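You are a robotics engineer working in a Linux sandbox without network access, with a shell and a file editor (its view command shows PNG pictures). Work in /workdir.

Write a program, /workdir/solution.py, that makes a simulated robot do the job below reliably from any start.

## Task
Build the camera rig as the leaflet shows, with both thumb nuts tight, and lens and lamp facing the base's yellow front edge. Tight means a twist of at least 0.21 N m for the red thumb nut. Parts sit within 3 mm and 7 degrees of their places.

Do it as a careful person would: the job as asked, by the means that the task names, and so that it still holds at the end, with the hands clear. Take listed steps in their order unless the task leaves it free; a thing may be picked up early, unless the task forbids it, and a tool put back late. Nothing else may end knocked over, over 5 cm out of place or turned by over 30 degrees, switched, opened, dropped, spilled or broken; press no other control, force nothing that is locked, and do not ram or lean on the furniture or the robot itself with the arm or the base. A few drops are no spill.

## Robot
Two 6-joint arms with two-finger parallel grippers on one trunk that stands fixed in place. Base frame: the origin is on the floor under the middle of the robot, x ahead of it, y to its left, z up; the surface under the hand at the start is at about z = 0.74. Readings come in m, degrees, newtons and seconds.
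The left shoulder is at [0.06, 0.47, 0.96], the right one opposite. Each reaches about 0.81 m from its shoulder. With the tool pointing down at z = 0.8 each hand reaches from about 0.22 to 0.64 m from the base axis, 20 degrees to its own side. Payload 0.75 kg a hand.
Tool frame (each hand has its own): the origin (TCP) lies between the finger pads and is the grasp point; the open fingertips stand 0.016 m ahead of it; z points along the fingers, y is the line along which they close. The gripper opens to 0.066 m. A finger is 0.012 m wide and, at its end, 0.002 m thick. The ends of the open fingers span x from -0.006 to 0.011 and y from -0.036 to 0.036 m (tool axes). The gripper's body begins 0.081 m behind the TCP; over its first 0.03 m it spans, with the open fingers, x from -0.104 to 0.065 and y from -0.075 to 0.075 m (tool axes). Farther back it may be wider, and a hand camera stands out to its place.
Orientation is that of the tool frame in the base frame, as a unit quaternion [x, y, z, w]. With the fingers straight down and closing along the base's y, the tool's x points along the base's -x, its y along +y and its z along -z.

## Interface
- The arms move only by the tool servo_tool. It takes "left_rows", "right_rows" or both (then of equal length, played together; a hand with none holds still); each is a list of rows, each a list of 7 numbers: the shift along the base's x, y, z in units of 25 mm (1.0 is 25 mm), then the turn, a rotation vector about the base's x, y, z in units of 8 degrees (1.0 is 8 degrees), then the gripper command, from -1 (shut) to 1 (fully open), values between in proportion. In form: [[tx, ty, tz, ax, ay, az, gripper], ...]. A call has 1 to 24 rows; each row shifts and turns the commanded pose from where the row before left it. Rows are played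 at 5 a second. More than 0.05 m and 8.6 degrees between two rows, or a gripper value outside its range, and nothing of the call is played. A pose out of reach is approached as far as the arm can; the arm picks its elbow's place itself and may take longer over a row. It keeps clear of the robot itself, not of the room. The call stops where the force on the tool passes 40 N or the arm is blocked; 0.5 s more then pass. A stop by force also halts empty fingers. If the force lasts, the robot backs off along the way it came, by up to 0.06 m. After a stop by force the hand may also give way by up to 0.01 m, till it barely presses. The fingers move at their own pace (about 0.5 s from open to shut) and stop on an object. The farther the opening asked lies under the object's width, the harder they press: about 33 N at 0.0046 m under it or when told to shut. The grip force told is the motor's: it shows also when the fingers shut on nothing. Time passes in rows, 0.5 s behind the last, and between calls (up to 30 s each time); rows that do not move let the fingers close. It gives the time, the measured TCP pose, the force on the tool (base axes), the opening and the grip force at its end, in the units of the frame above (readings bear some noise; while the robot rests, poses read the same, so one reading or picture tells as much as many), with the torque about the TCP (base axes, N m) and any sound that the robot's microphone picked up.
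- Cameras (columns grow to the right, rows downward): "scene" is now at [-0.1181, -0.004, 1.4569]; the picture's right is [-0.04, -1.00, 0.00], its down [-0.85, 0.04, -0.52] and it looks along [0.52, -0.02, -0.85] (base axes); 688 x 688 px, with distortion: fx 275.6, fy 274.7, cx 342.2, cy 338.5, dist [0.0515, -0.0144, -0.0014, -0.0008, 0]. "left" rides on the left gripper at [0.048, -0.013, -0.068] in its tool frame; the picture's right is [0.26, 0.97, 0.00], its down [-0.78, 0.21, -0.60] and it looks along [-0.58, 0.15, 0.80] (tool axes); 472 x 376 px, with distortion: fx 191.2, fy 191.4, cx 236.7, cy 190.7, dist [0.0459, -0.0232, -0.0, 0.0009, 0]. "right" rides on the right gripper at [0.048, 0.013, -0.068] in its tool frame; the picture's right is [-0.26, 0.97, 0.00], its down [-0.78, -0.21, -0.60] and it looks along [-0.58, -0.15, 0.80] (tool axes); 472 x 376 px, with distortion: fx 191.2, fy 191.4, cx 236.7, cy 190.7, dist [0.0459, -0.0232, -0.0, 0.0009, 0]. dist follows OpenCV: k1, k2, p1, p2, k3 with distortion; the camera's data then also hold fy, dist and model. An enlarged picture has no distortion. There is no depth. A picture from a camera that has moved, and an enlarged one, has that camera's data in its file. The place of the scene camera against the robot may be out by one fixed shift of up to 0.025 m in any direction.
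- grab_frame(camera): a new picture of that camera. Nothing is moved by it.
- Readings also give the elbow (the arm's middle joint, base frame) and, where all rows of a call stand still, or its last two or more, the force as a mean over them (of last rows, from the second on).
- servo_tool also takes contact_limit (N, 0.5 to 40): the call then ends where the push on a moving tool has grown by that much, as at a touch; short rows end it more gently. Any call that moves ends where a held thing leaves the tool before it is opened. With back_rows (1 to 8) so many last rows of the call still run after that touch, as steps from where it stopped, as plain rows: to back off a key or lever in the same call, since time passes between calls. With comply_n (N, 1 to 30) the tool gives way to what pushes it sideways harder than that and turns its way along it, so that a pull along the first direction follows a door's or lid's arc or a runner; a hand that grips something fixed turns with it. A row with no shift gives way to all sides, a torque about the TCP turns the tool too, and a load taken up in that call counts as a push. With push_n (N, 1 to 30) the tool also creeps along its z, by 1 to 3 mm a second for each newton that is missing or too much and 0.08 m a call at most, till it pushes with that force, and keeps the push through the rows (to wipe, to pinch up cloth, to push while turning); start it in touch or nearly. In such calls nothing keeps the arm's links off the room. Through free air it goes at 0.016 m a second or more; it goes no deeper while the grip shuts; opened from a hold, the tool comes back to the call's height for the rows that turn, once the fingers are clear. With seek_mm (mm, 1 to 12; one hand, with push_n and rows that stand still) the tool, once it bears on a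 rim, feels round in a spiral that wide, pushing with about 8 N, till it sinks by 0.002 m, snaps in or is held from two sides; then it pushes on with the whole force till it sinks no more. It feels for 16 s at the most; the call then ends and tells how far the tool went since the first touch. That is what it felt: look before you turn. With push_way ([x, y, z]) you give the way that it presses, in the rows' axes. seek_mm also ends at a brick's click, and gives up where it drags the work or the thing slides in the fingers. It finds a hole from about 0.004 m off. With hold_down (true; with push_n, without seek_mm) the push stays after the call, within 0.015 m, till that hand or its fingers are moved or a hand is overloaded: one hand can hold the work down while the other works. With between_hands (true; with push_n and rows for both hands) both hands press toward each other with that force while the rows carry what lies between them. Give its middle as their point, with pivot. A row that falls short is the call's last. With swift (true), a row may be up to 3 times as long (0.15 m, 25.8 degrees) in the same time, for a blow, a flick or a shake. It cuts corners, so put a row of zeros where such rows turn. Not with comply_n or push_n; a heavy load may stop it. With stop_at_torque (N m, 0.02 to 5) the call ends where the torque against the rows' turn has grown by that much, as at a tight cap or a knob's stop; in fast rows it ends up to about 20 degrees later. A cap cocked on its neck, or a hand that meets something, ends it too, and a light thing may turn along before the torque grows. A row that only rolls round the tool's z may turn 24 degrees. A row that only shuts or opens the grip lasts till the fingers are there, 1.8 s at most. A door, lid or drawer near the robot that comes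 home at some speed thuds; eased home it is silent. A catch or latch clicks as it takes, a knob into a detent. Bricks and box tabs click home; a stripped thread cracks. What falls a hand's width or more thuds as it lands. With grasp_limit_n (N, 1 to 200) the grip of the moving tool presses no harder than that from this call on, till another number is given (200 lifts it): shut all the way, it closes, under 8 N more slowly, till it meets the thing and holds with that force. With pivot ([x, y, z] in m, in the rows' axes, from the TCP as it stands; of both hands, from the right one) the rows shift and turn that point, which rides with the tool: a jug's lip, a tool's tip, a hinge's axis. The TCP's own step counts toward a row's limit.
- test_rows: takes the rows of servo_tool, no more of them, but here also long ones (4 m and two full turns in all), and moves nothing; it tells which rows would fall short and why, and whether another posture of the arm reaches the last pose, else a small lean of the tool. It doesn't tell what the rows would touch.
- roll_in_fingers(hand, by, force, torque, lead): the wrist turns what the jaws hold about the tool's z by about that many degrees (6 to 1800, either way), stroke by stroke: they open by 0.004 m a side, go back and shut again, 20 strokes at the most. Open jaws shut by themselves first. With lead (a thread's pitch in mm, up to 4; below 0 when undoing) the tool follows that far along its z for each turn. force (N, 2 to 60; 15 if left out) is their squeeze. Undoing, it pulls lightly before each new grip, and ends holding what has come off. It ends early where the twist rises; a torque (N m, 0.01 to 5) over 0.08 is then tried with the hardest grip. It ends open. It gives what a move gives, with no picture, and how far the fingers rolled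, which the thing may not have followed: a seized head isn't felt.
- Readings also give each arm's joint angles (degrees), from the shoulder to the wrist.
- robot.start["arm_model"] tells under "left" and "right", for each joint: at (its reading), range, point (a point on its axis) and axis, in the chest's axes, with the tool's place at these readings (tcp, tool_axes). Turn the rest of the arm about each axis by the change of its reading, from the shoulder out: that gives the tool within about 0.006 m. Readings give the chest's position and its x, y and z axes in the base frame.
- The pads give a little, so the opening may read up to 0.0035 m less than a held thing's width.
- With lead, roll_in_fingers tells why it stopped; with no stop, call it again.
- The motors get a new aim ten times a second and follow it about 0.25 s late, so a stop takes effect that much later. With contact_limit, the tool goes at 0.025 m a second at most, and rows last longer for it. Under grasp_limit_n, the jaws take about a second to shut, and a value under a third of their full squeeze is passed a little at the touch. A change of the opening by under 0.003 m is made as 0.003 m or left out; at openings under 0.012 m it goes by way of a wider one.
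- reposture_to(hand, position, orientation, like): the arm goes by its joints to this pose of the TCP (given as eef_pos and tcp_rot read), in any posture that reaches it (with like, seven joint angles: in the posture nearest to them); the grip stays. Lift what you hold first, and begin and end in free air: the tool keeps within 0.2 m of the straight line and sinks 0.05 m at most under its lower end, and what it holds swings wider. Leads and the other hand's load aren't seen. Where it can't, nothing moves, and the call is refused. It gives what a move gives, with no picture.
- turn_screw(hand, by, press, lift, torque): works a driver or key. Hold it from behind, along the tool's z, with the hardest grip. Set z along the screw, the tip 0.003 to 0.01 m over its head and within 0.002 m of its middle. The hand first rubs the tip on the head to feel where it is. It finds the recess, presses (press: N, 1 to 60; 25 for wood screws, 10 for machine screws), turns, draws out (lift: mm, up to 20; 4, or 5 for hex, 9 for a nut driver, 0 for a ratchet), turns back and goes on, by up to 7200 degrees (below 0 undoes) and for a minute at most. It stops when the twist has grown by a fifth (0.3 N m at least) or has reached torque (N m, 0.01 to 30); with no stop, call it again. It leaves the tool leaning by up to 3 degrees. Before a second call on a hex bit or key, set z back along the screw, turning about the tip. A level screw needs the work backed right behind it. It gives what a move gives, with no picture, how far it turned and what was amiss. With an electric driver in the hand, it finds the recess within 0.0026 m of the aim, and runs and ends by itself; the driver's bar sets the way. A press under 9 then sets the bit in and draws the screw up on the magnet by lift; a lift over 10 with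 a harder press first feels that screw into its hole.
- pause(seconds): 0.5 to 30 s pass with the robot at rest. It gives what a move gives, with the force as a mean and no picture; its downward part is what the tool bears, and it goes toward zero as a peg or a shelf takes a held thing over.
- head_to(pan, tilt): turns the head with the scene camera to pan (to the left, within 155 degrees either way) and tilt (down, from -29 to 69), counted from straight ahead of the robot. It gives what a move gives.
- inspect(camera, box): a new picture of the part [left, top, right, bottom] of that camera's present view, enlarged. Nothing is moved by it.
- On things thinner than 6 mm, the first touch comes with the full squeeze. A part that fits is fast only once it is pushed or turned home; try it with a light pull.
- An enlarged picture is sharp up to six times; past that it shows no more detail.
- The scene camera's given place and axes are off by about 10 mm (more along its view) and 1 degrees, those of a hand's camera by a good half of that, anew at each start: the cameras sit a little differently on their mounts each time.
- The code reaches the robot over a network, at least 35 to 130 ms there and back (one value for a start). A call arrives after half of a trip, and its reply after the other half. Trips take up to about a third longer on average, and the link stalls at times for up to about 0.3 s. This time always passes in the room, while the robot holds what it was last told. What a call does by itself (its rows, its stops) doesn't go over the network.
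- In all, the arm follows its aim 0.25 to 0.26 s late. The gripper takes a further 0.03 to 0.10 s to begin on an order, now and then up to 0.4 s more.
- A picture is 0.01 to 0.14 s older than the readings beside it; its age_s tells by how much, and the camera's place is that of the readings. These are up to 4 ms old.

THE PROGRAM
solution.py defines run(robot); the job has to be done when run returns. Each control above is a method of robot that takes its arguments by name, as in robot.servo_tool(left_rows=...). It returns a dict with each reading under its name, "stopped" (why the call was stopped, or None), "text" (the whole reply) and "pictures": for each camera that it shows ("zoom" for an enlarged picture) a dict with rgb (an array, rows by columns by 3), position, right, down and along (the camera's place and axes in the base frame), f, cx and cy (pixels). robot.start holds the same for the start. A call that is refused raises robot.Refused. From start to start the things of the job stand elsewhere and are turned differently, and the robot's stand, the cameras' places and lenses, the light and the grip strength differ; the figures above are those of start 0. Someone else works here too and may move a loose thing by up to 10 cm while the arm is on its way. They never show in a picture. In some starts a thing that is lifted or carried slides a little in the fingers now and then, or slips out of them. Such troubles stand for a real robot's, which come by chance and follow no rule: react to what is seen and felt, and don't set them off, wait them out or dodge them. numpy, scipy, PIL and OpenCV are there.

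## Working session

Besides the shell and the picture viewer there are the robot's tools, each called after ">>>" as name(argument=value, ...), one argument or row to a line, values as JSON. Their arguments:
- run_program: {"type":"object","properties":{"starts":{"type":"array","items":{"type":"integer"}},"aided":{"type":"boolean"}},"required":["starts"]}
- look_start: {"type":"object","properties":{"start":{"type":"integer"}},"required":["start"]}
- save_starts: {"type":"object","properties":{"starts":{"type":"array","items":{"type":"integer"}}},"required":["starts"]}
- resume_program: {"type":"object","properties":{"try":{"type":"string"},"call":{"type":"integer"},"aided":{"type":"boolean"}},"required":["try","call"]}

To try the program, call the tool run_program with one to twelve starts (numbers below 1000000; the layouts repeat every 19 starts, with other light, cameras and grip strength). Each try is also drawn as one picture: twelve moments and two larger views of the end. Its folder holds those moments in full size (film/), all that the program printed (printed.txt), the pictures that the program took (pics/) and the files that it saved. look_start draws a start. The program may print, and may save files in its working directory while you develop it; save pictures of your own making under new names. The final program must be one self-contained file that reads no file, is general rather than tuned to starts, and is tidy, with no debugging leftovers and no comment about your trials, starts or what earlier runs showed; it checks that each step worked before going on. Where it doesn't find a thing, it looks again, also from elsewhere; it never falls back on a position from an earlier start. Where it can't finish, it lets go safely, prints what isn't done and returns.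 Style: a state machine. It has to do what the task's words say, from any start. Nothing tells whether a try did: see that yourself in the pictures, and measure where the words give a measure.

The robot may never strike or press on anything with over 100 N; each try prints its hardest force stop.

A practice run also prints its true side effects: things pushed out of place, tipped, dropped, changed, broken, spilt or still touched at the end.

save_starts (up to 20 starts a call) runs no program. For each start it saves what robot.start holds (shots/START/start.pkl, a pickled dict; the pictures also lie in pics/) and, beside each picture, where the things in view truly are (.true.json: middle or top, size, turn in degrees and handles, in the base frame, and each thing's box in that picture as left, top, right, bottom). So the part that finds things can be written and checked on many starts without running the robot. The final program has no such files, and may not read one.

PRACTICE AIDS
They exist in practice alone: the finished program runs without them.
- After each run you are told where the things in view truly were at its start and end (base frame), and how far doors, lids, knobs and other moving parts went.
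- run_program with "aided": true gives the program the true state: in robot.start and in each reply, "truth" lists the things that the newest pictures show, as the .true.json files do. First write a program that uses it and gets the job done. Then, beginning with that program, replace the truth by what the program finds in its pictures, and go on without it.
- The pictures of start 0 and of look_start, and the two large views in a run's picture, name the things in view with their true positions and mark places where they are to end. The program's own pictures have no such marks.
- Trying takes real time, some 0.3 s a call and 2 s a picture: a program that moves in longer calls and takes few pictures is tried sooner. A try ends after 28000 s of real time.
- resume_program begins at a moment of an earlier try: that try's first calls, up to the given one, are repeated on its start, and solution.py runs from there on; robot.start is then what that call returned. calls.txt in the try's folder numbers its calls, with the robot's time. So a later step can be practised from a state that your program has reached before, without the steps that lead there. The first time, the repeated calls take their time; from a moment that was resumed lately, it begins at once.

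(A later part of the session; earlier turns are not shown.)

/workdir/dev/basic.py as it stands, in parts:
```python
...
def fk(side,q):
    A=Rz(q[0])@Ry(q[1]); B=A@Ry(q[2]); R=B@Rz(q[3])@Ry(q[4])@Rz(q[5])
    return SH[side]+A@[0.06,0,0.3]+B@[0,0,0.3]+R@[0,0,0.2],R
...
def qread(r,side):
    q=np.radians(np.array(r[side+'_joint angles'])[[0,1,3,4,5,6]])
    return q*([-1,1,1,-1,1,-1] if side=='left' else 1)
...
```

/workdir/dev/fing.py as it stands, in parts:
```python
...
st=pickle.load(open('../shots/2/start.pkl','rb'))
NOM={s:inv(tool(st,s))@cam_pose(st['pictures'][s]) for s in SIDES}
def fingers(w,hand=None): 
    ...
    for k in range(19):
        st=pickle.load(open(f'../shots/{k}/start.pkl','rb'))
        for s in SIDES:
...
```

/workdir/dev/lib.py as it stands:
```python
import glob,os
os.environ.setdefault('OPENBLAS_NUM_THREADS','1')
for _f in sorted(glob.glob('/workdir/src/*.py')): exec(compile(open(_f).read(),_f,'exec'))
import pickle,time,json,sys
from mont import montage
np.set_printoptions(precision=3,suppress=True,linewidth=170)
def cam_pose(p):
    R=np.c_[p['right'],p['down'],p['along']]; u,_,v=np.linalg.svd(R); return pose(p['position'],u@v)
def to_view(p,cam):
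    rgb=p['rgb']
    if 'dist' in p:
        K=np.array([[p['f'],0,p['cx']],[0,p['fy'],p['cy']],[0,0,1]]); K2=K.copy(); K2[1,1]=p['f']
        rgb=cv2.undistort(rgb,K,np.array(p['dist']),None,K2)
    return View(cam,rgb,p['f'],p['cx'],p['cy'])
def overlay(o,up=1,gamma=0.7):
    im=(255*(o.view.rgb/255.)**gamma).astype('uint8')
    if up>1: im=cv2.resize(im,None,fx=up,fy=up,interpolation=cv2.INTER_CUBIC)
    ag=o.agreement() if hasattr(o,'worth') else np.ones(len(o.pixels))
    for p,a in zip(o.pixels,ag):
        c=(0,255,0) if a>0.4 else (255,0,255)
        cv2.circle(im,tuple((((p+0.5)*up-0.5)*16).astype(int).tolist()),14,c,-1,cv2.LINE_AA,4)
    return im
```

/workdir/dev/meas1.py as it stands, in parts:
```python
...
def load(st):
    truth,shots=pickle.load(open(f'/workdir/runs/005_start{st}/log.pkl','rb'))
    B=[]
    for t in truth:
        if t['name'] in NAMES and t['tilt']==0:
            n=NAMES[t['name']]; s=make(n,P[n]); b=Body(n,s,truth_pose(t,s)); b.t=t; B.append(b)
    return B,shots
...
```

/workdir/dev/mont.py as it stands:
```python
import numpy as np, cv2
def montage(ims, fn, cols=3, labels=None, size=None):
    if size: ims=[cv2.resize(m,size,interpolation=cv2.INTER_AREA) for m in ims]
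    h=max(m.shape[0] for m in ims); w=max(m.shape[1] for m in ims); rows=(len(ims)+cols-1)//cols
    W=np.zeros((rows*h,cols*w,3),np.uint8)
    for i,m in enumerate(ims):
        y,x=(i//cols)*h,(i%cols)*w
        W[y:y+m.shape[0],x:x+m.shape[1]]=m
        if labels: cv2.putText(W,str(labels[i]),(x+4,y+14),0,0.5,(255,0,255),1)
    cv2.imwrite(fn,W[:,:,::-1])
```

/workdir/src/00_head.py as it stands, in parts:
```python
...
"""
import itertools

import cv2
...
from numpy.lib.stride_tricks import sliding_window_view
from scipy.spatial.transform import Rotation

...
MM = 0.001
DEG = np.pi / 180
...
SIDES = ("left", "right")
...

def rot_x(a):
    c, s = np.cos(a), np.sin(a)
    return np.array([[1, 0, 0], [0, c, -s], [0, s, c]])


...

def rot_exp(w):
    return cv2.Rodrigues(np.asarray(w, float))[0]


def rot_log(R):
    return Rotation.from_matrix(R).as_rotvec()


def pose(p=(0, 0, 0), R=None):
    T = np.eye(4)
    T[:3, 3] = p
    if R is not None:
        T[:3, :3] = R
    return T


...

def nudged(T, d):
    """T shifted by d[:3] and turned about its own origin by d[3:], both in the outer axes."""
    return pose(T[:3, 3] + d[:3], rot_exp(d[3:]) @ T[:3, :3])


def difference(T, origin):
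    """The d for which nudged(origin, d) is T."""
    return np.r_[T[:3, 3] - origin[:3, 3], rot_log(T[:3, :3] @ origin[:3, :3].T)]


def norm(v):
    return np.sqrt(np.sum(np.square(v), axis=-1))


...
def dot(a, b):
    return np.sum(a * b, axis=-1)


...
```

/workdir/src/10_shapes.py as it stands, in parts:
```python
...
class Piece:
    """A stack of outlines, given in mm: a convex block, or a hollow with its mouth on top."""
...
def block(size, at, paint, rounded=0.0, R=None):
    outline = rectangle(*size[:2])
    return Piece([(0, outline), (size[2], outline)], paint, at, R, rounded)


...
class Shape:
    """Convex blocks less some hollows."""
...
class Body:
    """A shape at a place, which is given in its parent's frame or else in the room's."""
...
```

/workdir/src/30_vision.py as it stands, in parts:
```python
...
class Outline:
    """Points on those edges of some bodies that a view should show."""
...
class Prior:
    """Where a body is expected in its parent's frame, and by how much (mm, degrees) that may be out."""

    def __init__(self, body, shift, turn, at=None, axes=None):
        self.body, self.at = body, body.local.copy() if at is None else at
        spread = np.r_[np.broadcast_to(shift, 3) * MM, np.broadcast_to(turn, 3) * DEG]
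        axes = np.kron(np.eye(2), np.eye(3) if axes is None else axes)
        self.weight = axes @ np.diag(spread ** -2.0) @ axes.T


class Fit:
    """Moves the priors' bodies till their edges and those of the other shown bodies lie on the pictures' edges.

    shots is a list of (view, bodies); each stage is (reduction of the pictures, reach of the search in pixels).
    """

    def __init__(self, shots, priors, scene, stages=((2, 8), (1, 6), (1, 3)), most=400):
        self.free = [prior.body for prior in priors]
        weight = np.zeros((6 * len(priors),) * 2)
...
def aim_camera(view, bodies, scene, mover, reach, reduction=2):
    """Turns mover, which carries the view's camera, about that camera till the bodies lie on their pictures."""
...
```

View /workdir/pics/a.png

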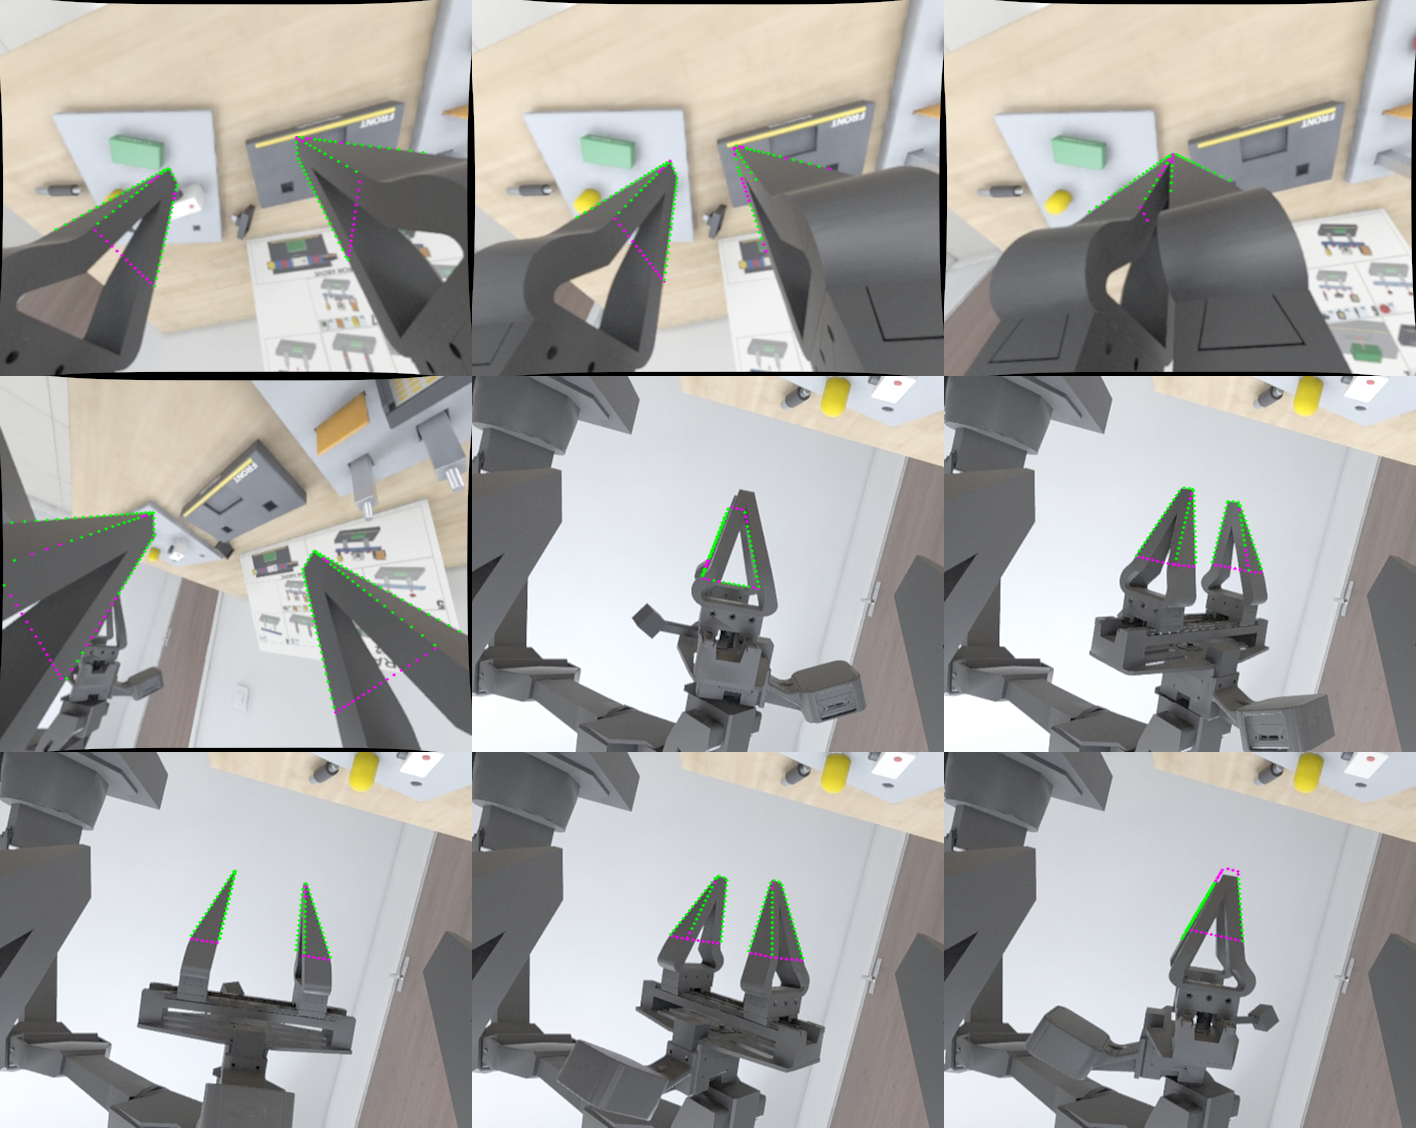

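```bash
cd /workdir/dev
cat > err1.py <<'E'
from meas1 import *
from scipy.optimize import least_squares
import basic
for st in (9,11):
    B,shots=load(st); cams=pickle.load(open(f'cams{st}.pkl','rb'))
    for side in SIDES:
        D=[(s,c) for s,c in zip(shots,cams) if s['side']==side and c[2]>0.35]
        Q=[basic.qread({side+'_joint angles':s['q']},side) for s,c in D]
        X=inv(pose(*D[0][0]['read']))@cam_pose(D[0][0]['full'])
        def jac(q):
            p0,R0=basic.fk(side,q); return np.array([difference(pose(*basic.fk(side,q+e*1e-5)),pose(p0,R0))/1e-5 for e in np.eye(6)]).T
        def res(x,mode):
            r=[]
            for q,(s,c) in zip(Q,D):
                dq=x[:6]*DEG*mode[0]
                if mode[2]:
                    dq=dq+x[12:18]*DEG*(-jac(q)[2])/np.array([1,.4,.3,.1,.1,.1])
                T=pose(*basic.fk(side,q+dq))@nudged(np.eye(4),np.r_[x[6:9]*MM,x[9:12]*DEG]*mode[1])@X
                T=nudged(T,np.r_[x[18:21]*MM,0,0,0]*mode[3])
                d=difference(T,c[1]); r.append(np.r_[d[:3]*1000,d[3:]/DEG*3])
            return np.r_[np.ravel(r),x[:6]/3,x[6:9]/4.5,x[9:12]/(0.4 if mode[0] else 5),x[12:18]/2,x[18:]/5]
        print(st,side,len(D),'q sd',np.std(Q,0)/DEG)
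        for mode in((0,1,0,0),(1,1,0,0),(1,1,1,0),(1,1,1,1)):
            f=least_squares(res,np.zeros(21),args=(mode,),loss='soft_l1'); r=f.fun[:-21].reshape(-1,6)
            print('  ',mode,'rms mm %.2f deg %.2f'%(np.sqrt((r[:,:3]**2).mean()),np.sqrt((r[:,3:]**2).mean())/3),'dq',f.x[:6].round(1),'X',f.x[6:12].round(1),'g',f.x[12:18].round(1),f.x[18:].round(1))
E
python3 err1.py
```

```text
9 left 24 q sd [18.4    14.8352 21.8986 29.9487 14.8157 64.259 ]
   (0, 1, 0, 0) rms mm 1.16 deg 0.83 dq [0. 0. 0. 0. 0. 0.] X [ 2.9 -0.4 -3.3 -0.5  0.2 -2.8] g [0. 0. 0. 0. 0. 0.] [0. 0. 0.]
   (1, 1, 0, 0) rms mm 0.72 deg 0.14 dq [ 0.8 -0.2  0.1 -1.7  0.3 -1.1] X [ 2.4 -2.9 -2.1 -0.6  0.1 -0. ] g [0. 0. 0. 0. 0. 0.] [0. 0. 0.]
   (1, 1, 1, 0) rms mm 0.70 deg 0.14 dq [ 0.8 -0.2  0.3 -1.8  0.3 -1. ] X [ 1.9 -2.8 -2.2 -0.7 -0.1 -0. ] g [ 0.   0.  -0.2  0.2 -0.1  0. ] [0. 0. 0.]
   (1, 1, 1, 1) rms mm 0.67 deg 0.13 dq [ 1.  -0.7  0.8 -1.7  0.4 -0.9] X [ 1.9 -2.5 -3.7 -0.6  0.  -0. ] g [-0.   0.2 -0.6  0.1 -0.   0. ] [ 0.1 -1.7 -2.4]
9 right 21 q sd [19.0605 16.0073 27.8872 28.2    18.3949 60.241 ]
   (0, 1, 0, 0) rms mm 1.40 deg 0.52 dq [0. 0. 0. 0. 0. 0.] X [-6.5  1.9  3.   0.   0.2  0.4] g [0. 0. 0. 0. 0. 0.] [0. 0. 0.]
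   (1, 1, 0, 0) rms mm 1.29 deg 0.23 dq [ 0.3  0.3 -0.3 -0.8  0.7  1.1] X [-6.7  1.2  2.5 -0.2 -0.1  0. ] g [0. 0. 0. 0. 0. 0.] [0. 0. 0.]
   (1, 1, 1, 0) rms mm 1.20 deg 0.23 dq [ 0.3  0.6 -1.6 -0.8  0.8  1.1] X [-6.8  1.1  2.4 -0.2 -0.1  0. ] g [ 0.  -0.3  1.3 -0.1 -0.6  0. ] [0. 0. 0.]
   (1, 1, 1, 1) rms mm 1.08 deg 0.24 dq [ 0.5 -0.1 -0.7 -0.7  0.7  1.2] X [-5.8  1.3  2.4 -0.2 -0.2  0. ] g [-0.   0.1  0.8 -0.  -0.4 -0. ] [ 3.1 -0.1  0.3]
11 left 24 q sd [17.8035 14.9616 22.3904 29.6552 15.339  63.5305]
   (0, 1, 0, 0) rms mm 1.54 deg 0.71 dq [0. 0. 0. 0. 0. 0.] X [-5.8  4.8  9.2  0.6  0.9 -2. ] g [0. 0. 0. 0. 0. 0.] [0. 0. 0.]
   (1, 1, 0, 0) rms mm 1.08 deg 0.18 dq [ 0.4  0.3 -0.5 -0.3  1.4 -1.6] X [-7.   3.3  8.8  0.4  0.1 -0. ] g [0. 0. 0. 0. 0. 0.] [0. 0. 0.]
   (1, 1, 1, 0) rms mm 1.05 deg 0.18 dq [ 0.4  0.6 -0.8 -0.3  1.4 -1.6] X [-7.3  3.3  8.4  0.4  0.1 -0. ] g [-0.  -0.2  0.4  0.  -0.7  0. ] [0. 0. 0.]
   (1, 1, 1, 1) rms mm 0.89 deg 0.18 dq [ 0.1 -0.1 -0.2 -0.4  1.4 -1.8] X [-6.4  2.7  8.1  0.3 -0.  -0. ] g [-0.   0.1  0.1  0.1 -0.6 -0. ] [3.6 1.4 0.1]
11 right 21 q sd [19.7781 20.5119 32.6336 28.2248 18.3109 60.8502]
   (0, 1, 0, 0) rms mm 3.01 deg 2.03 dq [0. 0. 0. 0. 0. 0.] X [ 8.8  3.3 -8.1  2.  -0.1  0.6] g [0. 0. 0. 0. 0. 0.] [0. 0. 0.]
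   (1, 1, 0, 0) rms mm 3.01 deg 0.58 dq [ 1.4  0.7 -0.6 -4.2  0.7  4.4] X [  8.8   0.6 -10.6   0.6  -0.6   0. ] g [0. 0. 0. 0. 0. 0.] [0. 0. 0.]
   (1, 1, 1, 0) rms mm 3.00 deg 0.57 dq [ 1.4  1.2 -2.5 -4.2  0.8  4.4] X [  8.7   0.7 -10.5   0.6  -0.6   0. ] g [-0.  -0.4  1.9 -0.1 -1.   0. ] [0. 0. 0.]
   (1, 1, 1, 1) rms mm 2.81 deg 0.58 dq [ 1.   0.8 -3.  -4.3  1.   4.1] X [  8.6  -0.5 -11.5   0.4  -0.4   0. ] g [-0.  -0.3  2.3 -0.3 -0.9  0. ] [-2.3  3.7 -3.4]
```

```bash
cd /workdir/dev; python3 - <<'E'
from lib import *
np.set_printoptions(precision=6)
for k in (0,5):
    st=pickle.load(open(f'../shots/{k}/start.pkl','rb'))
    for a,b in st.items():
        if a not in('pictures','text','arm_model'): print(a,repr(b))
    print({a:b for a,b in st['pictures']['left'].items() if a!='rgb'})
print(st['arm_model']['right'])
E
cat ../runs/007_start2/calls.txt | head -20
```

```text
stopped None
time_s 0.0
left_eef_pos [0.3821, 0.2535, 1.0342]
left_tcp_rot [0.001, 1.0, 0.007, -0.009]
left_wrist_force [-0.2, -0.3, 0.2]
left_wrist_torque [-0.02, 0.02, -0.02]
left_width 0.066
left_finger_force 0.1
left_joint angles [34.0, 6.5, 0.0, 86.8, -0.1, 88.0, 33.8]
left_elbow [0.137, 0.4178, 1.2511]
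right_eef_pos [0.3322, -0.1194, 1.0504]
right_tcp_rot [-0.003, 1.0, -0.009, -0.007]
right_wrist_force [0.1, -0.2, 0.1]
right_wrist_torque [-0.07, 0.01, -0.02]
right_width 0.066
right_finger_force 0.1
right_joint angles [52.2, 18.0, 0.0, 67.7, 0.0, 95.7, 51.9]
right_elbow [0.152, -0.352, 1.2271]
chest position [0.0, 0.0, 0.96]
chest axes [[1.0, 0.0004, 0.0], [-0.0004, 1.0, 0.0], [0.0, 0.0, 1.0]]
head pan, tilt [-2.6, 58.6]
{'position': array([0.3358, 0.2403, 1.1031]), 'right': array([-0.2555,  0.9667,  0.0167]), 'down': array([0.7866, 0.1978, 0.585 ]), 'along': array([ 0.5622,  0.1625, -0.8109]), 'f': 191.2, 'cx': 236.7, 'cy': 190.7, 'fy': 191.4, 'dist': array([ 0.0459, -0.0232, -0.    ,  0.0009,  0.    ]), 'model': 'radial', 'age_s': 0.027}
stopped None
time_s 0.0
left_eef_pos [0.438, 0.2501, 0.9899]
left_tcp_rot [0.002, 1.0, 0.005, -0.009]
left_wrist_force [-0.2, -0.5, 0.2]
left_wrist_torque [0.0, -0.01, -0.02]
left_width 0.066
left_finger_force 0.1
left_joint angles [30.2, 17.0, 0.0, 80.7, 0.0, 83.6, 29.9]
left_elbow [0.185, 0.397, 1.23]
right_eef_pos [0.3232, -0.1422, 1.004]
right_tcp_rot [-0.002, 1.0, -0.009, -0.006]
right_wrist_force [0.0, -0.5, -0.3]
right_wrist_torque [0.04, 0.0, -0.02]
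right_width 0.066
right_finger_force 0.1
right_joint angles [51.3, 13.3, 0.0, 83.4, 0.0, 84.6, 51.0]
right_elbow [0.139, -0.371, 1.238]
chest position [-0.0001, -0.0002, 0.96]
chest axes [[1.0, 0.0, 0.0], [0.0, 1.0, 0.0], [0.0, 0.0, 1.0]]
head pan, tilt [3.0, 63.1]
{'position': array([0.3917, 0.2373, 1.0585]), 'right': array([-0.2537,  0.9671,  0.0154]), 'down': array([0.7868, 0.197 , 0.585 ]), 'along': array([ 0.5627,  0.1606, -0.8109]), 'f': 191.2, 'cx': 236.7, 'cy': 190.7, 'fy': 191.4, 'dist': array([ 0.0459, -0.0232, -0.    ,  0.0009,  0.    ]), 'model': 'radial', 'age_s': 0.093}
{'at': [51.26, 13.27, 0.0, 83.36, 0.01, 84.62, 50.99], 'range': [[-175.0, 175.0], [-104.0, 70.0], [0.0, 0.0], [2.0, 178.0], [-175.0, 175.0], [-105.0, 126.0], [-175.0, 175.0]], 'point': [[0.06, -0.47, -0.0481], [0.06, -0.47, 0.0], [0.06, -0.47, 0.0], [0.1394, -0.3711, 0.2783], [0.2637, -0.2161, 0.2552], [0.3259, -0.1387, 0.2437], [0.3244, -0.1404, 0.139]], 'axis': [[0.0, 0.0, 1.0], [-0.78, 0.6258, 0.0], [0.0, 0.0, 0.0], [-0.78, 0.6258, 0.0], [0.6217, 0.7747, -0.1154], [-0.7799, 0.6258, 0.0001], [-0.0137, -0.017, -0.9998]], 'slides': [False, False, False, False, False, False, False], 'tcp': [0.3232, -0.142, 0.044], 'tool_axes': [[-0.9999, -0.0037, 0.013], [-0.0039, 0.9999, -0.0169], [-0.0129, -0.017, -0.9998]]}
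1 2.4 s servo_tool
2 5.0 s servo_tool
3 5.1 s grab_frame
4 9.7 s servo_tool
5 11.9 s servo_tool
6 13.1 s servo_tool
7 13.2 s grab_frame
8 14.5 s servo_tool
9 14.6 s grab_frame
10 16.0 s servo_tool
11 16.1 s grab_frame
12 17.3 s servo_tool
13 17.4 s grab_frame
14 18.7 s servo_tool
15 18.8 s grab_frame
16 20.0 s servo_tool
17 20.1 s grab_frame
18 21.3 s servo_tool
19 21.4 s grab_frame
20 22.7 s servo_tool
```

```bash
cd /workdir; python3 - <<'E'
s=open('src/00_head.py').read()
a=s.index('def rot_x'); b=s.index('def rot_exp')
s=s[:a]+'''def rot_about(axis, angle):
    i, j = (axis + 1) % 3, (axis + 2) % 3
    R = np.zeros(np.shape(angle) + (3, 3))
    R[..., axis, axis] = 1
    R[..., i, i] = R[..., j, j] = np.cos(angle)
    R[..., j, i] = np.sin(angle)
    R[..., i, j] = -R[..., j, i]
    return R


rot_x, rot_y, rot_z = (functools.partial(rot_about, axis) for axis in range(3))


'''+s[b:]
s=s.replace("import itertools\n","import functools\nimport itertools\n")
s=s.replace("from scipy.spatial.transform","from scipy.spatial import ConvexHull\nfrom scipy.spatial.transform")
a=s.index('def pose'); b=s.index('def nudged')
s=s[:a]+'''def pose(p=(0, 0, 0), R=np.eye(3)):
    """A 4 x 4 pose, or a stack of them."""
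    T = np.zeros(np.broadcast_shapes(np.shape(p)[:-1], R.shape[:-2]) + (4, 4))
    T[..., :3, 3], T[..., :3, :3], T[..., 3, 3] = p, R, 1
    return T


inv = np.linalg.inv


def carry(T, points):
    return np.asarray(points) @ T[:3, :3].T + T[:3, 3]


def shifted(T, by):
    return pose(T[..., :3, 3] + by, T[..., :3, :3])


'''+s[b:]
open('src/00_head.py','w').write(s)
E
cat > src/40_arms.py <<'E'


# ---------------------------------------------------------------- arms

UPPER_ARM, FOREARM, WRIST = np.array([0.06, 0, 0.3]), 0.3, 0.2
JOINT_LOW = np.array([-170, -95, 27, -165, 12, -170]) * DEG
JOINT_HIGH = np.array([170, 67, 165, 165, 122, 170]) * DEG
WIDEST = 0.066
PAD = np.array([2.5, 0, 11]) * MM


def finger_shapes(side):
    """A finger's pointed end and its root; side is 1 or -1 along the tool's y."""
    def level(z, back, front, inner, outer):
        outline = np.array([[front, outer], [back, outer], [back, inner], [front, inner]]) * [1, side]
        return z, outline[::side]
    end = Piece([level(-33.4, -18.1, 18.2, 4.3, 22.9), level(15.5, -1.6, 8.7, 0, 0.6)], BLACK)
    root = Piece([level(-66, -19, 26, 7, 25), level(-58, -22, 29, 6.5, 25), level(-48, -21, 27, 5, 25),
                  level(-33, -18.5, 19, 3.8, 23.5)], BLACK)
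    return Shape(end), Shape(root, block((32, 19, 16), (2, 16 * side, -82), BLACK))


FINGERS = {side: finger_shapes(side) for side in (-1, 1)}
PALM = Shape(block((52, 150, 32), (-2, 0, -113), BLACK), block((64, 56, 110), (-4, 0, -222), BLACK),
             block((54, 48, 52), (-78, 0, -133), BLACK), block((30, 30, 25), (-42, 0, -135), BLACK),
             block((24, 30, 12), (36, 0, -90), BLACK))
HAND_CAMERA = Shape(block((18, 18, 20), (0, 0, -18), BLACK))
LINK = Shape(block((56, 60, 330), (0, 0, -15), BLACK))


def forward(q):
    """The tool's pose, from the shoulder, at these joint angles (one set, or a stack of them)."""
    q = np.moveaxis(np.asarray(q), -1, 0)
    upper = rot_z(q[0]) @ rot_y(q[1])
    fore = upper @ rot_y(q[2])
    R = fore @ rot_z(q[3]) @ rot_y(q[4]) @ rot_z(q[5])
    return pose(upper @ UPPER_ARM + FOREARM * fore[..., 2] + WRIST * R[..., 2], R)


def backward(T):
    """The joint angles for a pose from the shoulder; out of reach, the arm is stretched toward it."""
    R = T[..., :3, :3]
    x, y, z = np.moveaxis(T[..., :3, 3] - WRIST * R[..., 2], -1, 0)
    upper, crook, out = norm(UPPER_ARM), np.arctan2(UPPER_ARM[0], UPPER_ARM[2]), np.hypot(x, y)
    bend = np.arccos(np.clip((out ** 2 + z ** 2 - upper ** 2 - FOREARM ** 2) / (2 * upper * FOREARM), -1, 1))
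    pan = np.arctan2(y, x)
    lean = np.arctan2(out, z) - np.arctan2(FOREARM * np.sin(bend), upper + FOREARM * np.cos(bend)) - crook
    M = np.swapaxes(rot_z(pan) @ rot_y(lean + bend + crook), -1, -2) @ R
    return np.stack([pan, lean, bend + crook, np.arctan2(M[..., 1, 2], M[..., 0, 2]),
                     np.arccos(np.clip(M[..., 2, 2], -1, 1)), np.arctan2(M[..., 2, 1], -M[..., 2, 0])], axis=-1)


def jacobian(q):
    """How the tool shifts and turns with each joint."""
    T, moved = forward(q), forward(q + 1e-5 * np.eye(6))
    return np.c_[moved[:, :3, 3] - T[:3, 3], rot_log(moved[:, :3, :3] @ T[:3, :3].T)].T / 1e-5


def leeway(q):
    """How far the joint that is nearest to the end of its useful range is from it."""
    return np.minimum(q - JOINT_LOW, JOINT_HIGH - q).min(axis=-1)


def camera_pose(picture):
    u, _, v = np.linalg.svd(np.c_[picture["right"], picture["down"], picture["along"]])
    return pose(picture["position"], u @ v)


class Lost(Exception):
    """A check has failed; the job goes back to looking."""


class Arm:
    """One arm: it allows for the play of its joints and learns by sight where its hand truly is.

    q is what the motors read and aim is what they are told. error holds the joints' offsets, the
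    shoulder's shift against the table, and a small rest that holds only near the present posture.
    """

    LOCAL_DOUBT = np.r_[[1.0 * MM] * 3, [0.3 * DEG] * 3]

    def __init__(self, robot, side):
        self.robot, self.side = robot, side
        self.shoulder = np.array(robot.start["arm_model"][side]["point"][1]) + robot.start["chest position"]
        self.hand = Body("hand", PALM)
        self.fingers = [Body("finger", FINGERS[s][0], parent=self.hand) for s in (-1, 1)]
        self.camera = Body(side, HAND_CAMERA, parent=self.hand)
        self.links = [Body("link", LINK), Body("link", LINK)]
        roots = [Body("root", FINGERS[s][1], parent=finger) for s, finger in zip((-1, 1), self.fingers)]
        self.bodies = [self.hand, self.camera] + self.fingers + roots + self.links
        self.error = np.zeros(15)
        self.doubt = np.diag(np.r_[np.array([1.2, 0.6, 0.6, 2, 1.5, 2.5]) * DEG, 0.02, 0.02, 0.003, self.LOCAL_DOUBT] ** 2)
        self.lag = np.c_[np.zeros(6), [0.35, 0.6, 0.5, 0.2, 0.2, 0.2]] * DEG
        self.lag_doubt = np.tile(np.diag([0.6, 0.12]) ** 2 * DEG ** 2, (6, 1, 1))
        self.q, self.opening, self.held = None, WIDEST, None
        self.read(robot.start)
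        self.aim = self.q.copy()
        self.mount = inv(shifted(forward(self.q), self.shoulder)) @ camera_pose(robot.start["pictures"][side])
        self.camera.local = self.mount

    # What is known of the arm

    def read(self, reply):
        q = np.delete(reply[self.side + "_joint angles"], 2) * DEG
        q *= [-1, 1, 1, -1, 1, -1] if self.side == "left" else 1
        if self.q is not None:
            keep = np.r_[np.ones(9), np.full(6, np.exp(-norm(q - self.q) / 0.8))]
            self.error *= keep
            self.doubt = self.doubt * np.outer(keep, keep) + np.diag((1 - keep ** 2) * np.r_[np.zeros(9), self.LOCAL_DOUBT] ** 2)
        self.q, self.width = q, reply[self.side + "_width"]
        for side, finger in zip((-1, 1), self.fingers):
            finger.local = pose((0, side * self.width / 2, 0))
        R = Rotation.from_quat(reply[self.side + "_tcp_rot"]).as_matrix()
        self.read_pose(pose(reply[self.side + "_eef_pos"], R), 0.03 * DEG)

    def read_pose(self, T, doubt):
        """Sharpens the joint angles, which may be out by doubt, with a reading of the tool's pose."""
        scale = np.r_[[0.1 * MM] * 3, [0.04 * DEG] * 3]
        J = jacobian(self.q) / scale[:, None]
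        miss = difference(shifted(T, -self.shoulder), forward(self.q)) / scale
        self.q = self.q + np.linalg.solve(J.T @ J + np.eye(6) / doubt ** 2, J.T @ miss)
        self.place_bodies()

    def place_bodies(self):
        self.hand.local = self.pose_at(self.q)
        q, shoulder = self.q + self.error[:6], self.shoulder + self.error[6:9]
        upper = rot_z(q[0]) @ rot_y(q[1])
        self.links[0].local = pose(shoulder, upper)
        self.links[1].local = pose(shoulder + upper @ UPPER_ARM, upper @ rot_y(q[2]))

    def pose_at(self, q):
        """Where the hand truly is when the motors read q."""
        T = forward(q + self.error[:6])
        return pose(T[..., :3, 3] + self.shoulder + self.error[6:9] + self.error[9:12], rot_exp(self.error[12:]) @ T[..., :3, :3])

    def joints_for(self, T):
        p = T[..., :3, 3] - self.shoulder - self.error[6:9] - self.error[9:12]
        return backward(pose(p, rot_exp(-self.error[12:]) @ T[..., :3, :3])) - self.error[:6]

    def prior(self):
        self.doubt[9:, 9:] += np.diag((0.3 * self.LOCAL_DOUBT) ** 2)
        J = self._effect()
        return Prior(self.hand, covariance=J @ self.doubt @ J.T)

    def learn(self, covariance):
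        """Takes in the pose that a fit has given the hand."""
        J, seen = self._effect(), self.hand.local
        before = J @ self.doubt @ J.T
        gain = self.doubt @ J.T @ np.linalg.inv(before)
        self.doubt = self.doubt - gain @ (before - covariance) @ gain.T
        for _ in range(3):
            self.error = self.error + gain @ difference(seen, self.pose_at(self.q))
        self.place_bodies()

    def _effect(self):
        return np.c_[jacobian(self.q + self.error[:6]), np.eye(6, 3), np.eye(6)]

    # Moving

    def drive(self, path, touching=False, **options):
        """Plays joint angles, one set for each row. A joint that has next to no way to go keeps its aim."""
        steps = np.diff(np.vstack([self.q, path]), axis=0)
        moving = np.abs(path - self.q).max(axis=0) > 0.04 * DEG
        aims = np.where(moving, path + self.lag[:, 0] + self.lag[:, 1] * np.sign(steps), self.aim)
        if len(path) > 1:
            aims = np.vstack([np.where(moving, aims[0] - steps[0], self.aim), aims])
        self.play(np.vstack([aims, aims[-1]]), **options)
        self.lag_doubt[:, 0, 0] += (0.03 * DEG) ** 2 + (0.01 * norm(steps.sum(axis=0))) ** 2
        if not touching:
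            self._learn_lag(np.sign(steps[-1]), moving)

    def _learn_lag(self, way, moving):
        """A joint comes to rest behind its aim by a sag, and by its play against the way that it went."""
        share = np.c_[np.ones(6), way]
        spread = dot(self.lag_doubt, share[:, None])
        gain = spread * (moving / (dot(spread, share) + (0.07 * DEG) ** 2))[:, None]
        self.lag += gain * (self.aim - self.q - dot(share, self.lag))[:, None]
        self.lag[:, 1] = np.clip(self.lag[:, 1], 0.03 * DEG, 1.5 * DEG)
        self.lag_doubt -= gain[:, :, None] * spread[:, None]
        self.lag_doubt[:, 1, 1] += (0.01 * DEG) ** 2

    def play(self, aims, **options):
        poses = forward(np.vstack([self.aim, aims]))
        rows = []
        for before, after in zip(poses, poses[1:]):
            step = difference(after, before)
            count = int(max(norm(step[:3]) / 0.048, norm(step[3:]) / (8.4 * DEG))) + 1
            rows += [np.r_[step[:3] / 0.025 / count, step[3:] / (8 * DEG) / count, self.opening / 0.033 - 1].tolist()] * count
        for first in range(0, len(rows), 24):
            reply = self.robot.servo_tool(**{self.side + "_rows": rows[first:first + 24]}, **options)
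            self.read(reply)
            if reply["stopped"]:
                self.forget_aim()
                raise Lost(f"the {self.side} arm was stopped: {reply['stopped']}")
        self.aim = aims[-1].copy()

    def forget_aim(self):
        """After a call that has moved the aim by itself."""
        self.aim = self.q + self.lag[:, 0]
        self.lag_doubt[:, 0, 0] += (0.6 * DEG) ** 2

    def swing(self, way):
        """Goes through these joint angles at a brisk pace, easing in and out."""
        way = np.vstack([self.q, way])
        poses = forward(way)
        steps = np.array([difference(b, a) for a, b in zip(poses, poses[1:])])
        rows = np.max([norm(steps[:, :3]) / 0.03, norm(steps[:, 3:]) / (6 * DEG), np.abs(np.diff(way, axis=0)).max(axis=1) / (7 * DEG)], axis=0)
        clock = np.r_[0, np.cumsum(rows + 1e-6)]
        count = int(clock[-1]) + 3
        speed = np.minimum(np.minimum(np.arange(1, count + 1), np.arange(count, 0, -1) - 0.5), 2.5)
        marks = clock[-1] * np.cumsum(speed) / speed.sum()
        self.drive(np.array([np.interp(marks, clock, joint) for joint in way.T]).T)

    def slide(self, goal, pace=0.012, **options):
        """Takes the hand along a straight line, by pace metres a row."""
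        start = self.hand.pose
        step = difference(goal, start)
        count = int(max(norm(step[:3]), 0.15 * norm(step[3:])) / pace) + 1
        path = self.joints_for(np.array([nudged(start, step * (k + 1) / count) for k in range(count)]))
        if leeway(path).min() < -9 * DEG or np.abs(np.diff(np.vstack([self.q, path]), axis=0)).max() > 40 * DEG:
            raise Lost(f"the {self.side} arm cannot reach there")
        self.drive(path, **options)

    def miss(self, goal, point):
        """How far a point of the hand's frame has to shift, and the hand to turn, to be at the goal."""
        return np.r_[carry(goal, point) - carry(self.hand.pose, point), difference(goal, self.hand.pose)[3:]]

    def settle(self, goal, point, tolerance, tries=4):
        """Brings the hand to the goal. The last bit is left to the wrist, whose steps are the finest."""
        for _ in range(tries):
            miss = self.miss(goal, point) / tolerance
            if np.abs(miss).max() < 1:
                return
            J = jacobian(self.q + self.error[:6])[:, 3:]
            J[:3] += np.cross(J[3:].T, self.hand.pose[:3, :3] @ point).T
            J /= tolerance[:, None]
            turn = np.linalg.lstsq(J, miss, rcond=None)[0]
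            if np.abs(miss - J @ turn).max() < 0.8:
                self.drive((self.q + np.r_[0, 0, 0, turn])[None])
            else:
                self.slide(goal)

    def set_fingers(self, opening, **options):
        self.opening = min(opening, WIDEST)
        self.play(np.tile(self.aim, (3, 1)), **options)
E
python3 - <<'E'
s=open('/workdir/src/30_vision.py').read()
a=s.index('    def __init__(self, body, shift, turn, at=None'); b=s.index('class Fit')
s=s[:a]+'''    def __init__(self, body, shift=0.0, turn=0.0, at=None, covariance=None):
        self.body, self.at = body, body.local.copy() if at is None else at
        spread = np.r_[np.broadcast_to(shift, 3) * MM, np.broadcast_to(turn, 3) * DEG]
        self.weight = np.linalg.inv(np.diag(spread ** 2) if covariance is None else covariance)


'''+s[b:]
open('/workdir/src/30_vision.py','w').write(s)
E
cat > dev/t_hand.py <<'E'
from lib import *
class R: start=pickle.load(open('../shots/2/start.pkl','rb'))
A={s:Arm(R,s) for s in SIDES}
for s,a in A.items(): print(a.q/DEG,difference(a.hand.pose,pose(R.start[s+'_eef_pos'],Rotation.from_quat(R.start[s+'_tcp_rot']).as_matrix()))*1000, (backward(forward(a.q))-a.q).max())
L,O=pickle.load(open('../runs/006_start2/log.pkl','rb')); ims=[]
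a=A['right']
for o in O:
    a.q=a.joints_for(pose(*o['read'])); a.place_bodies()
    for k,f in zip((-1,1),a.fingers): f.local=pose((0,k*o['w']/2,0))
    v=to_view(o['zoom'],Body('c',None,cam_pose(o['zoom']))); B=a.bodies[:6]
    aim_camera(v,B,B,v.camera,0.15); Fit([(v,a.fingers)],[Prior(v.camera,10,3)],B)
    ims.append(overlay(Outline(v,a.bodies,a.bodies,3),gamma=.55))
c=Body('c',None,cam_pose(R.start['pictures']['scene'])); v=to_view(R.start['pictures']['scene'],c); a.read(R.start); B=a.bodies+A['left'].bodies
ims.append(overlay(Outline(v,B,B,3),gamma=.55)[:376,100:572])
montage(ims,'../pics/a.png')
E
cd dev; python3 t_hand.py
```

```text
[-41.008   9.702  90.432  -0.012  81.078 -40.728] [ 0.215 -0.112 -0.142 -0.316  0.14  -0.853] 2.220446049250313e-16
[54.733 29.529 62.093  0.003 89.628 54.332] [ 0.13   0.038 -0.079  0.277  0.713  0.991] 8.881784197001252e-16
```

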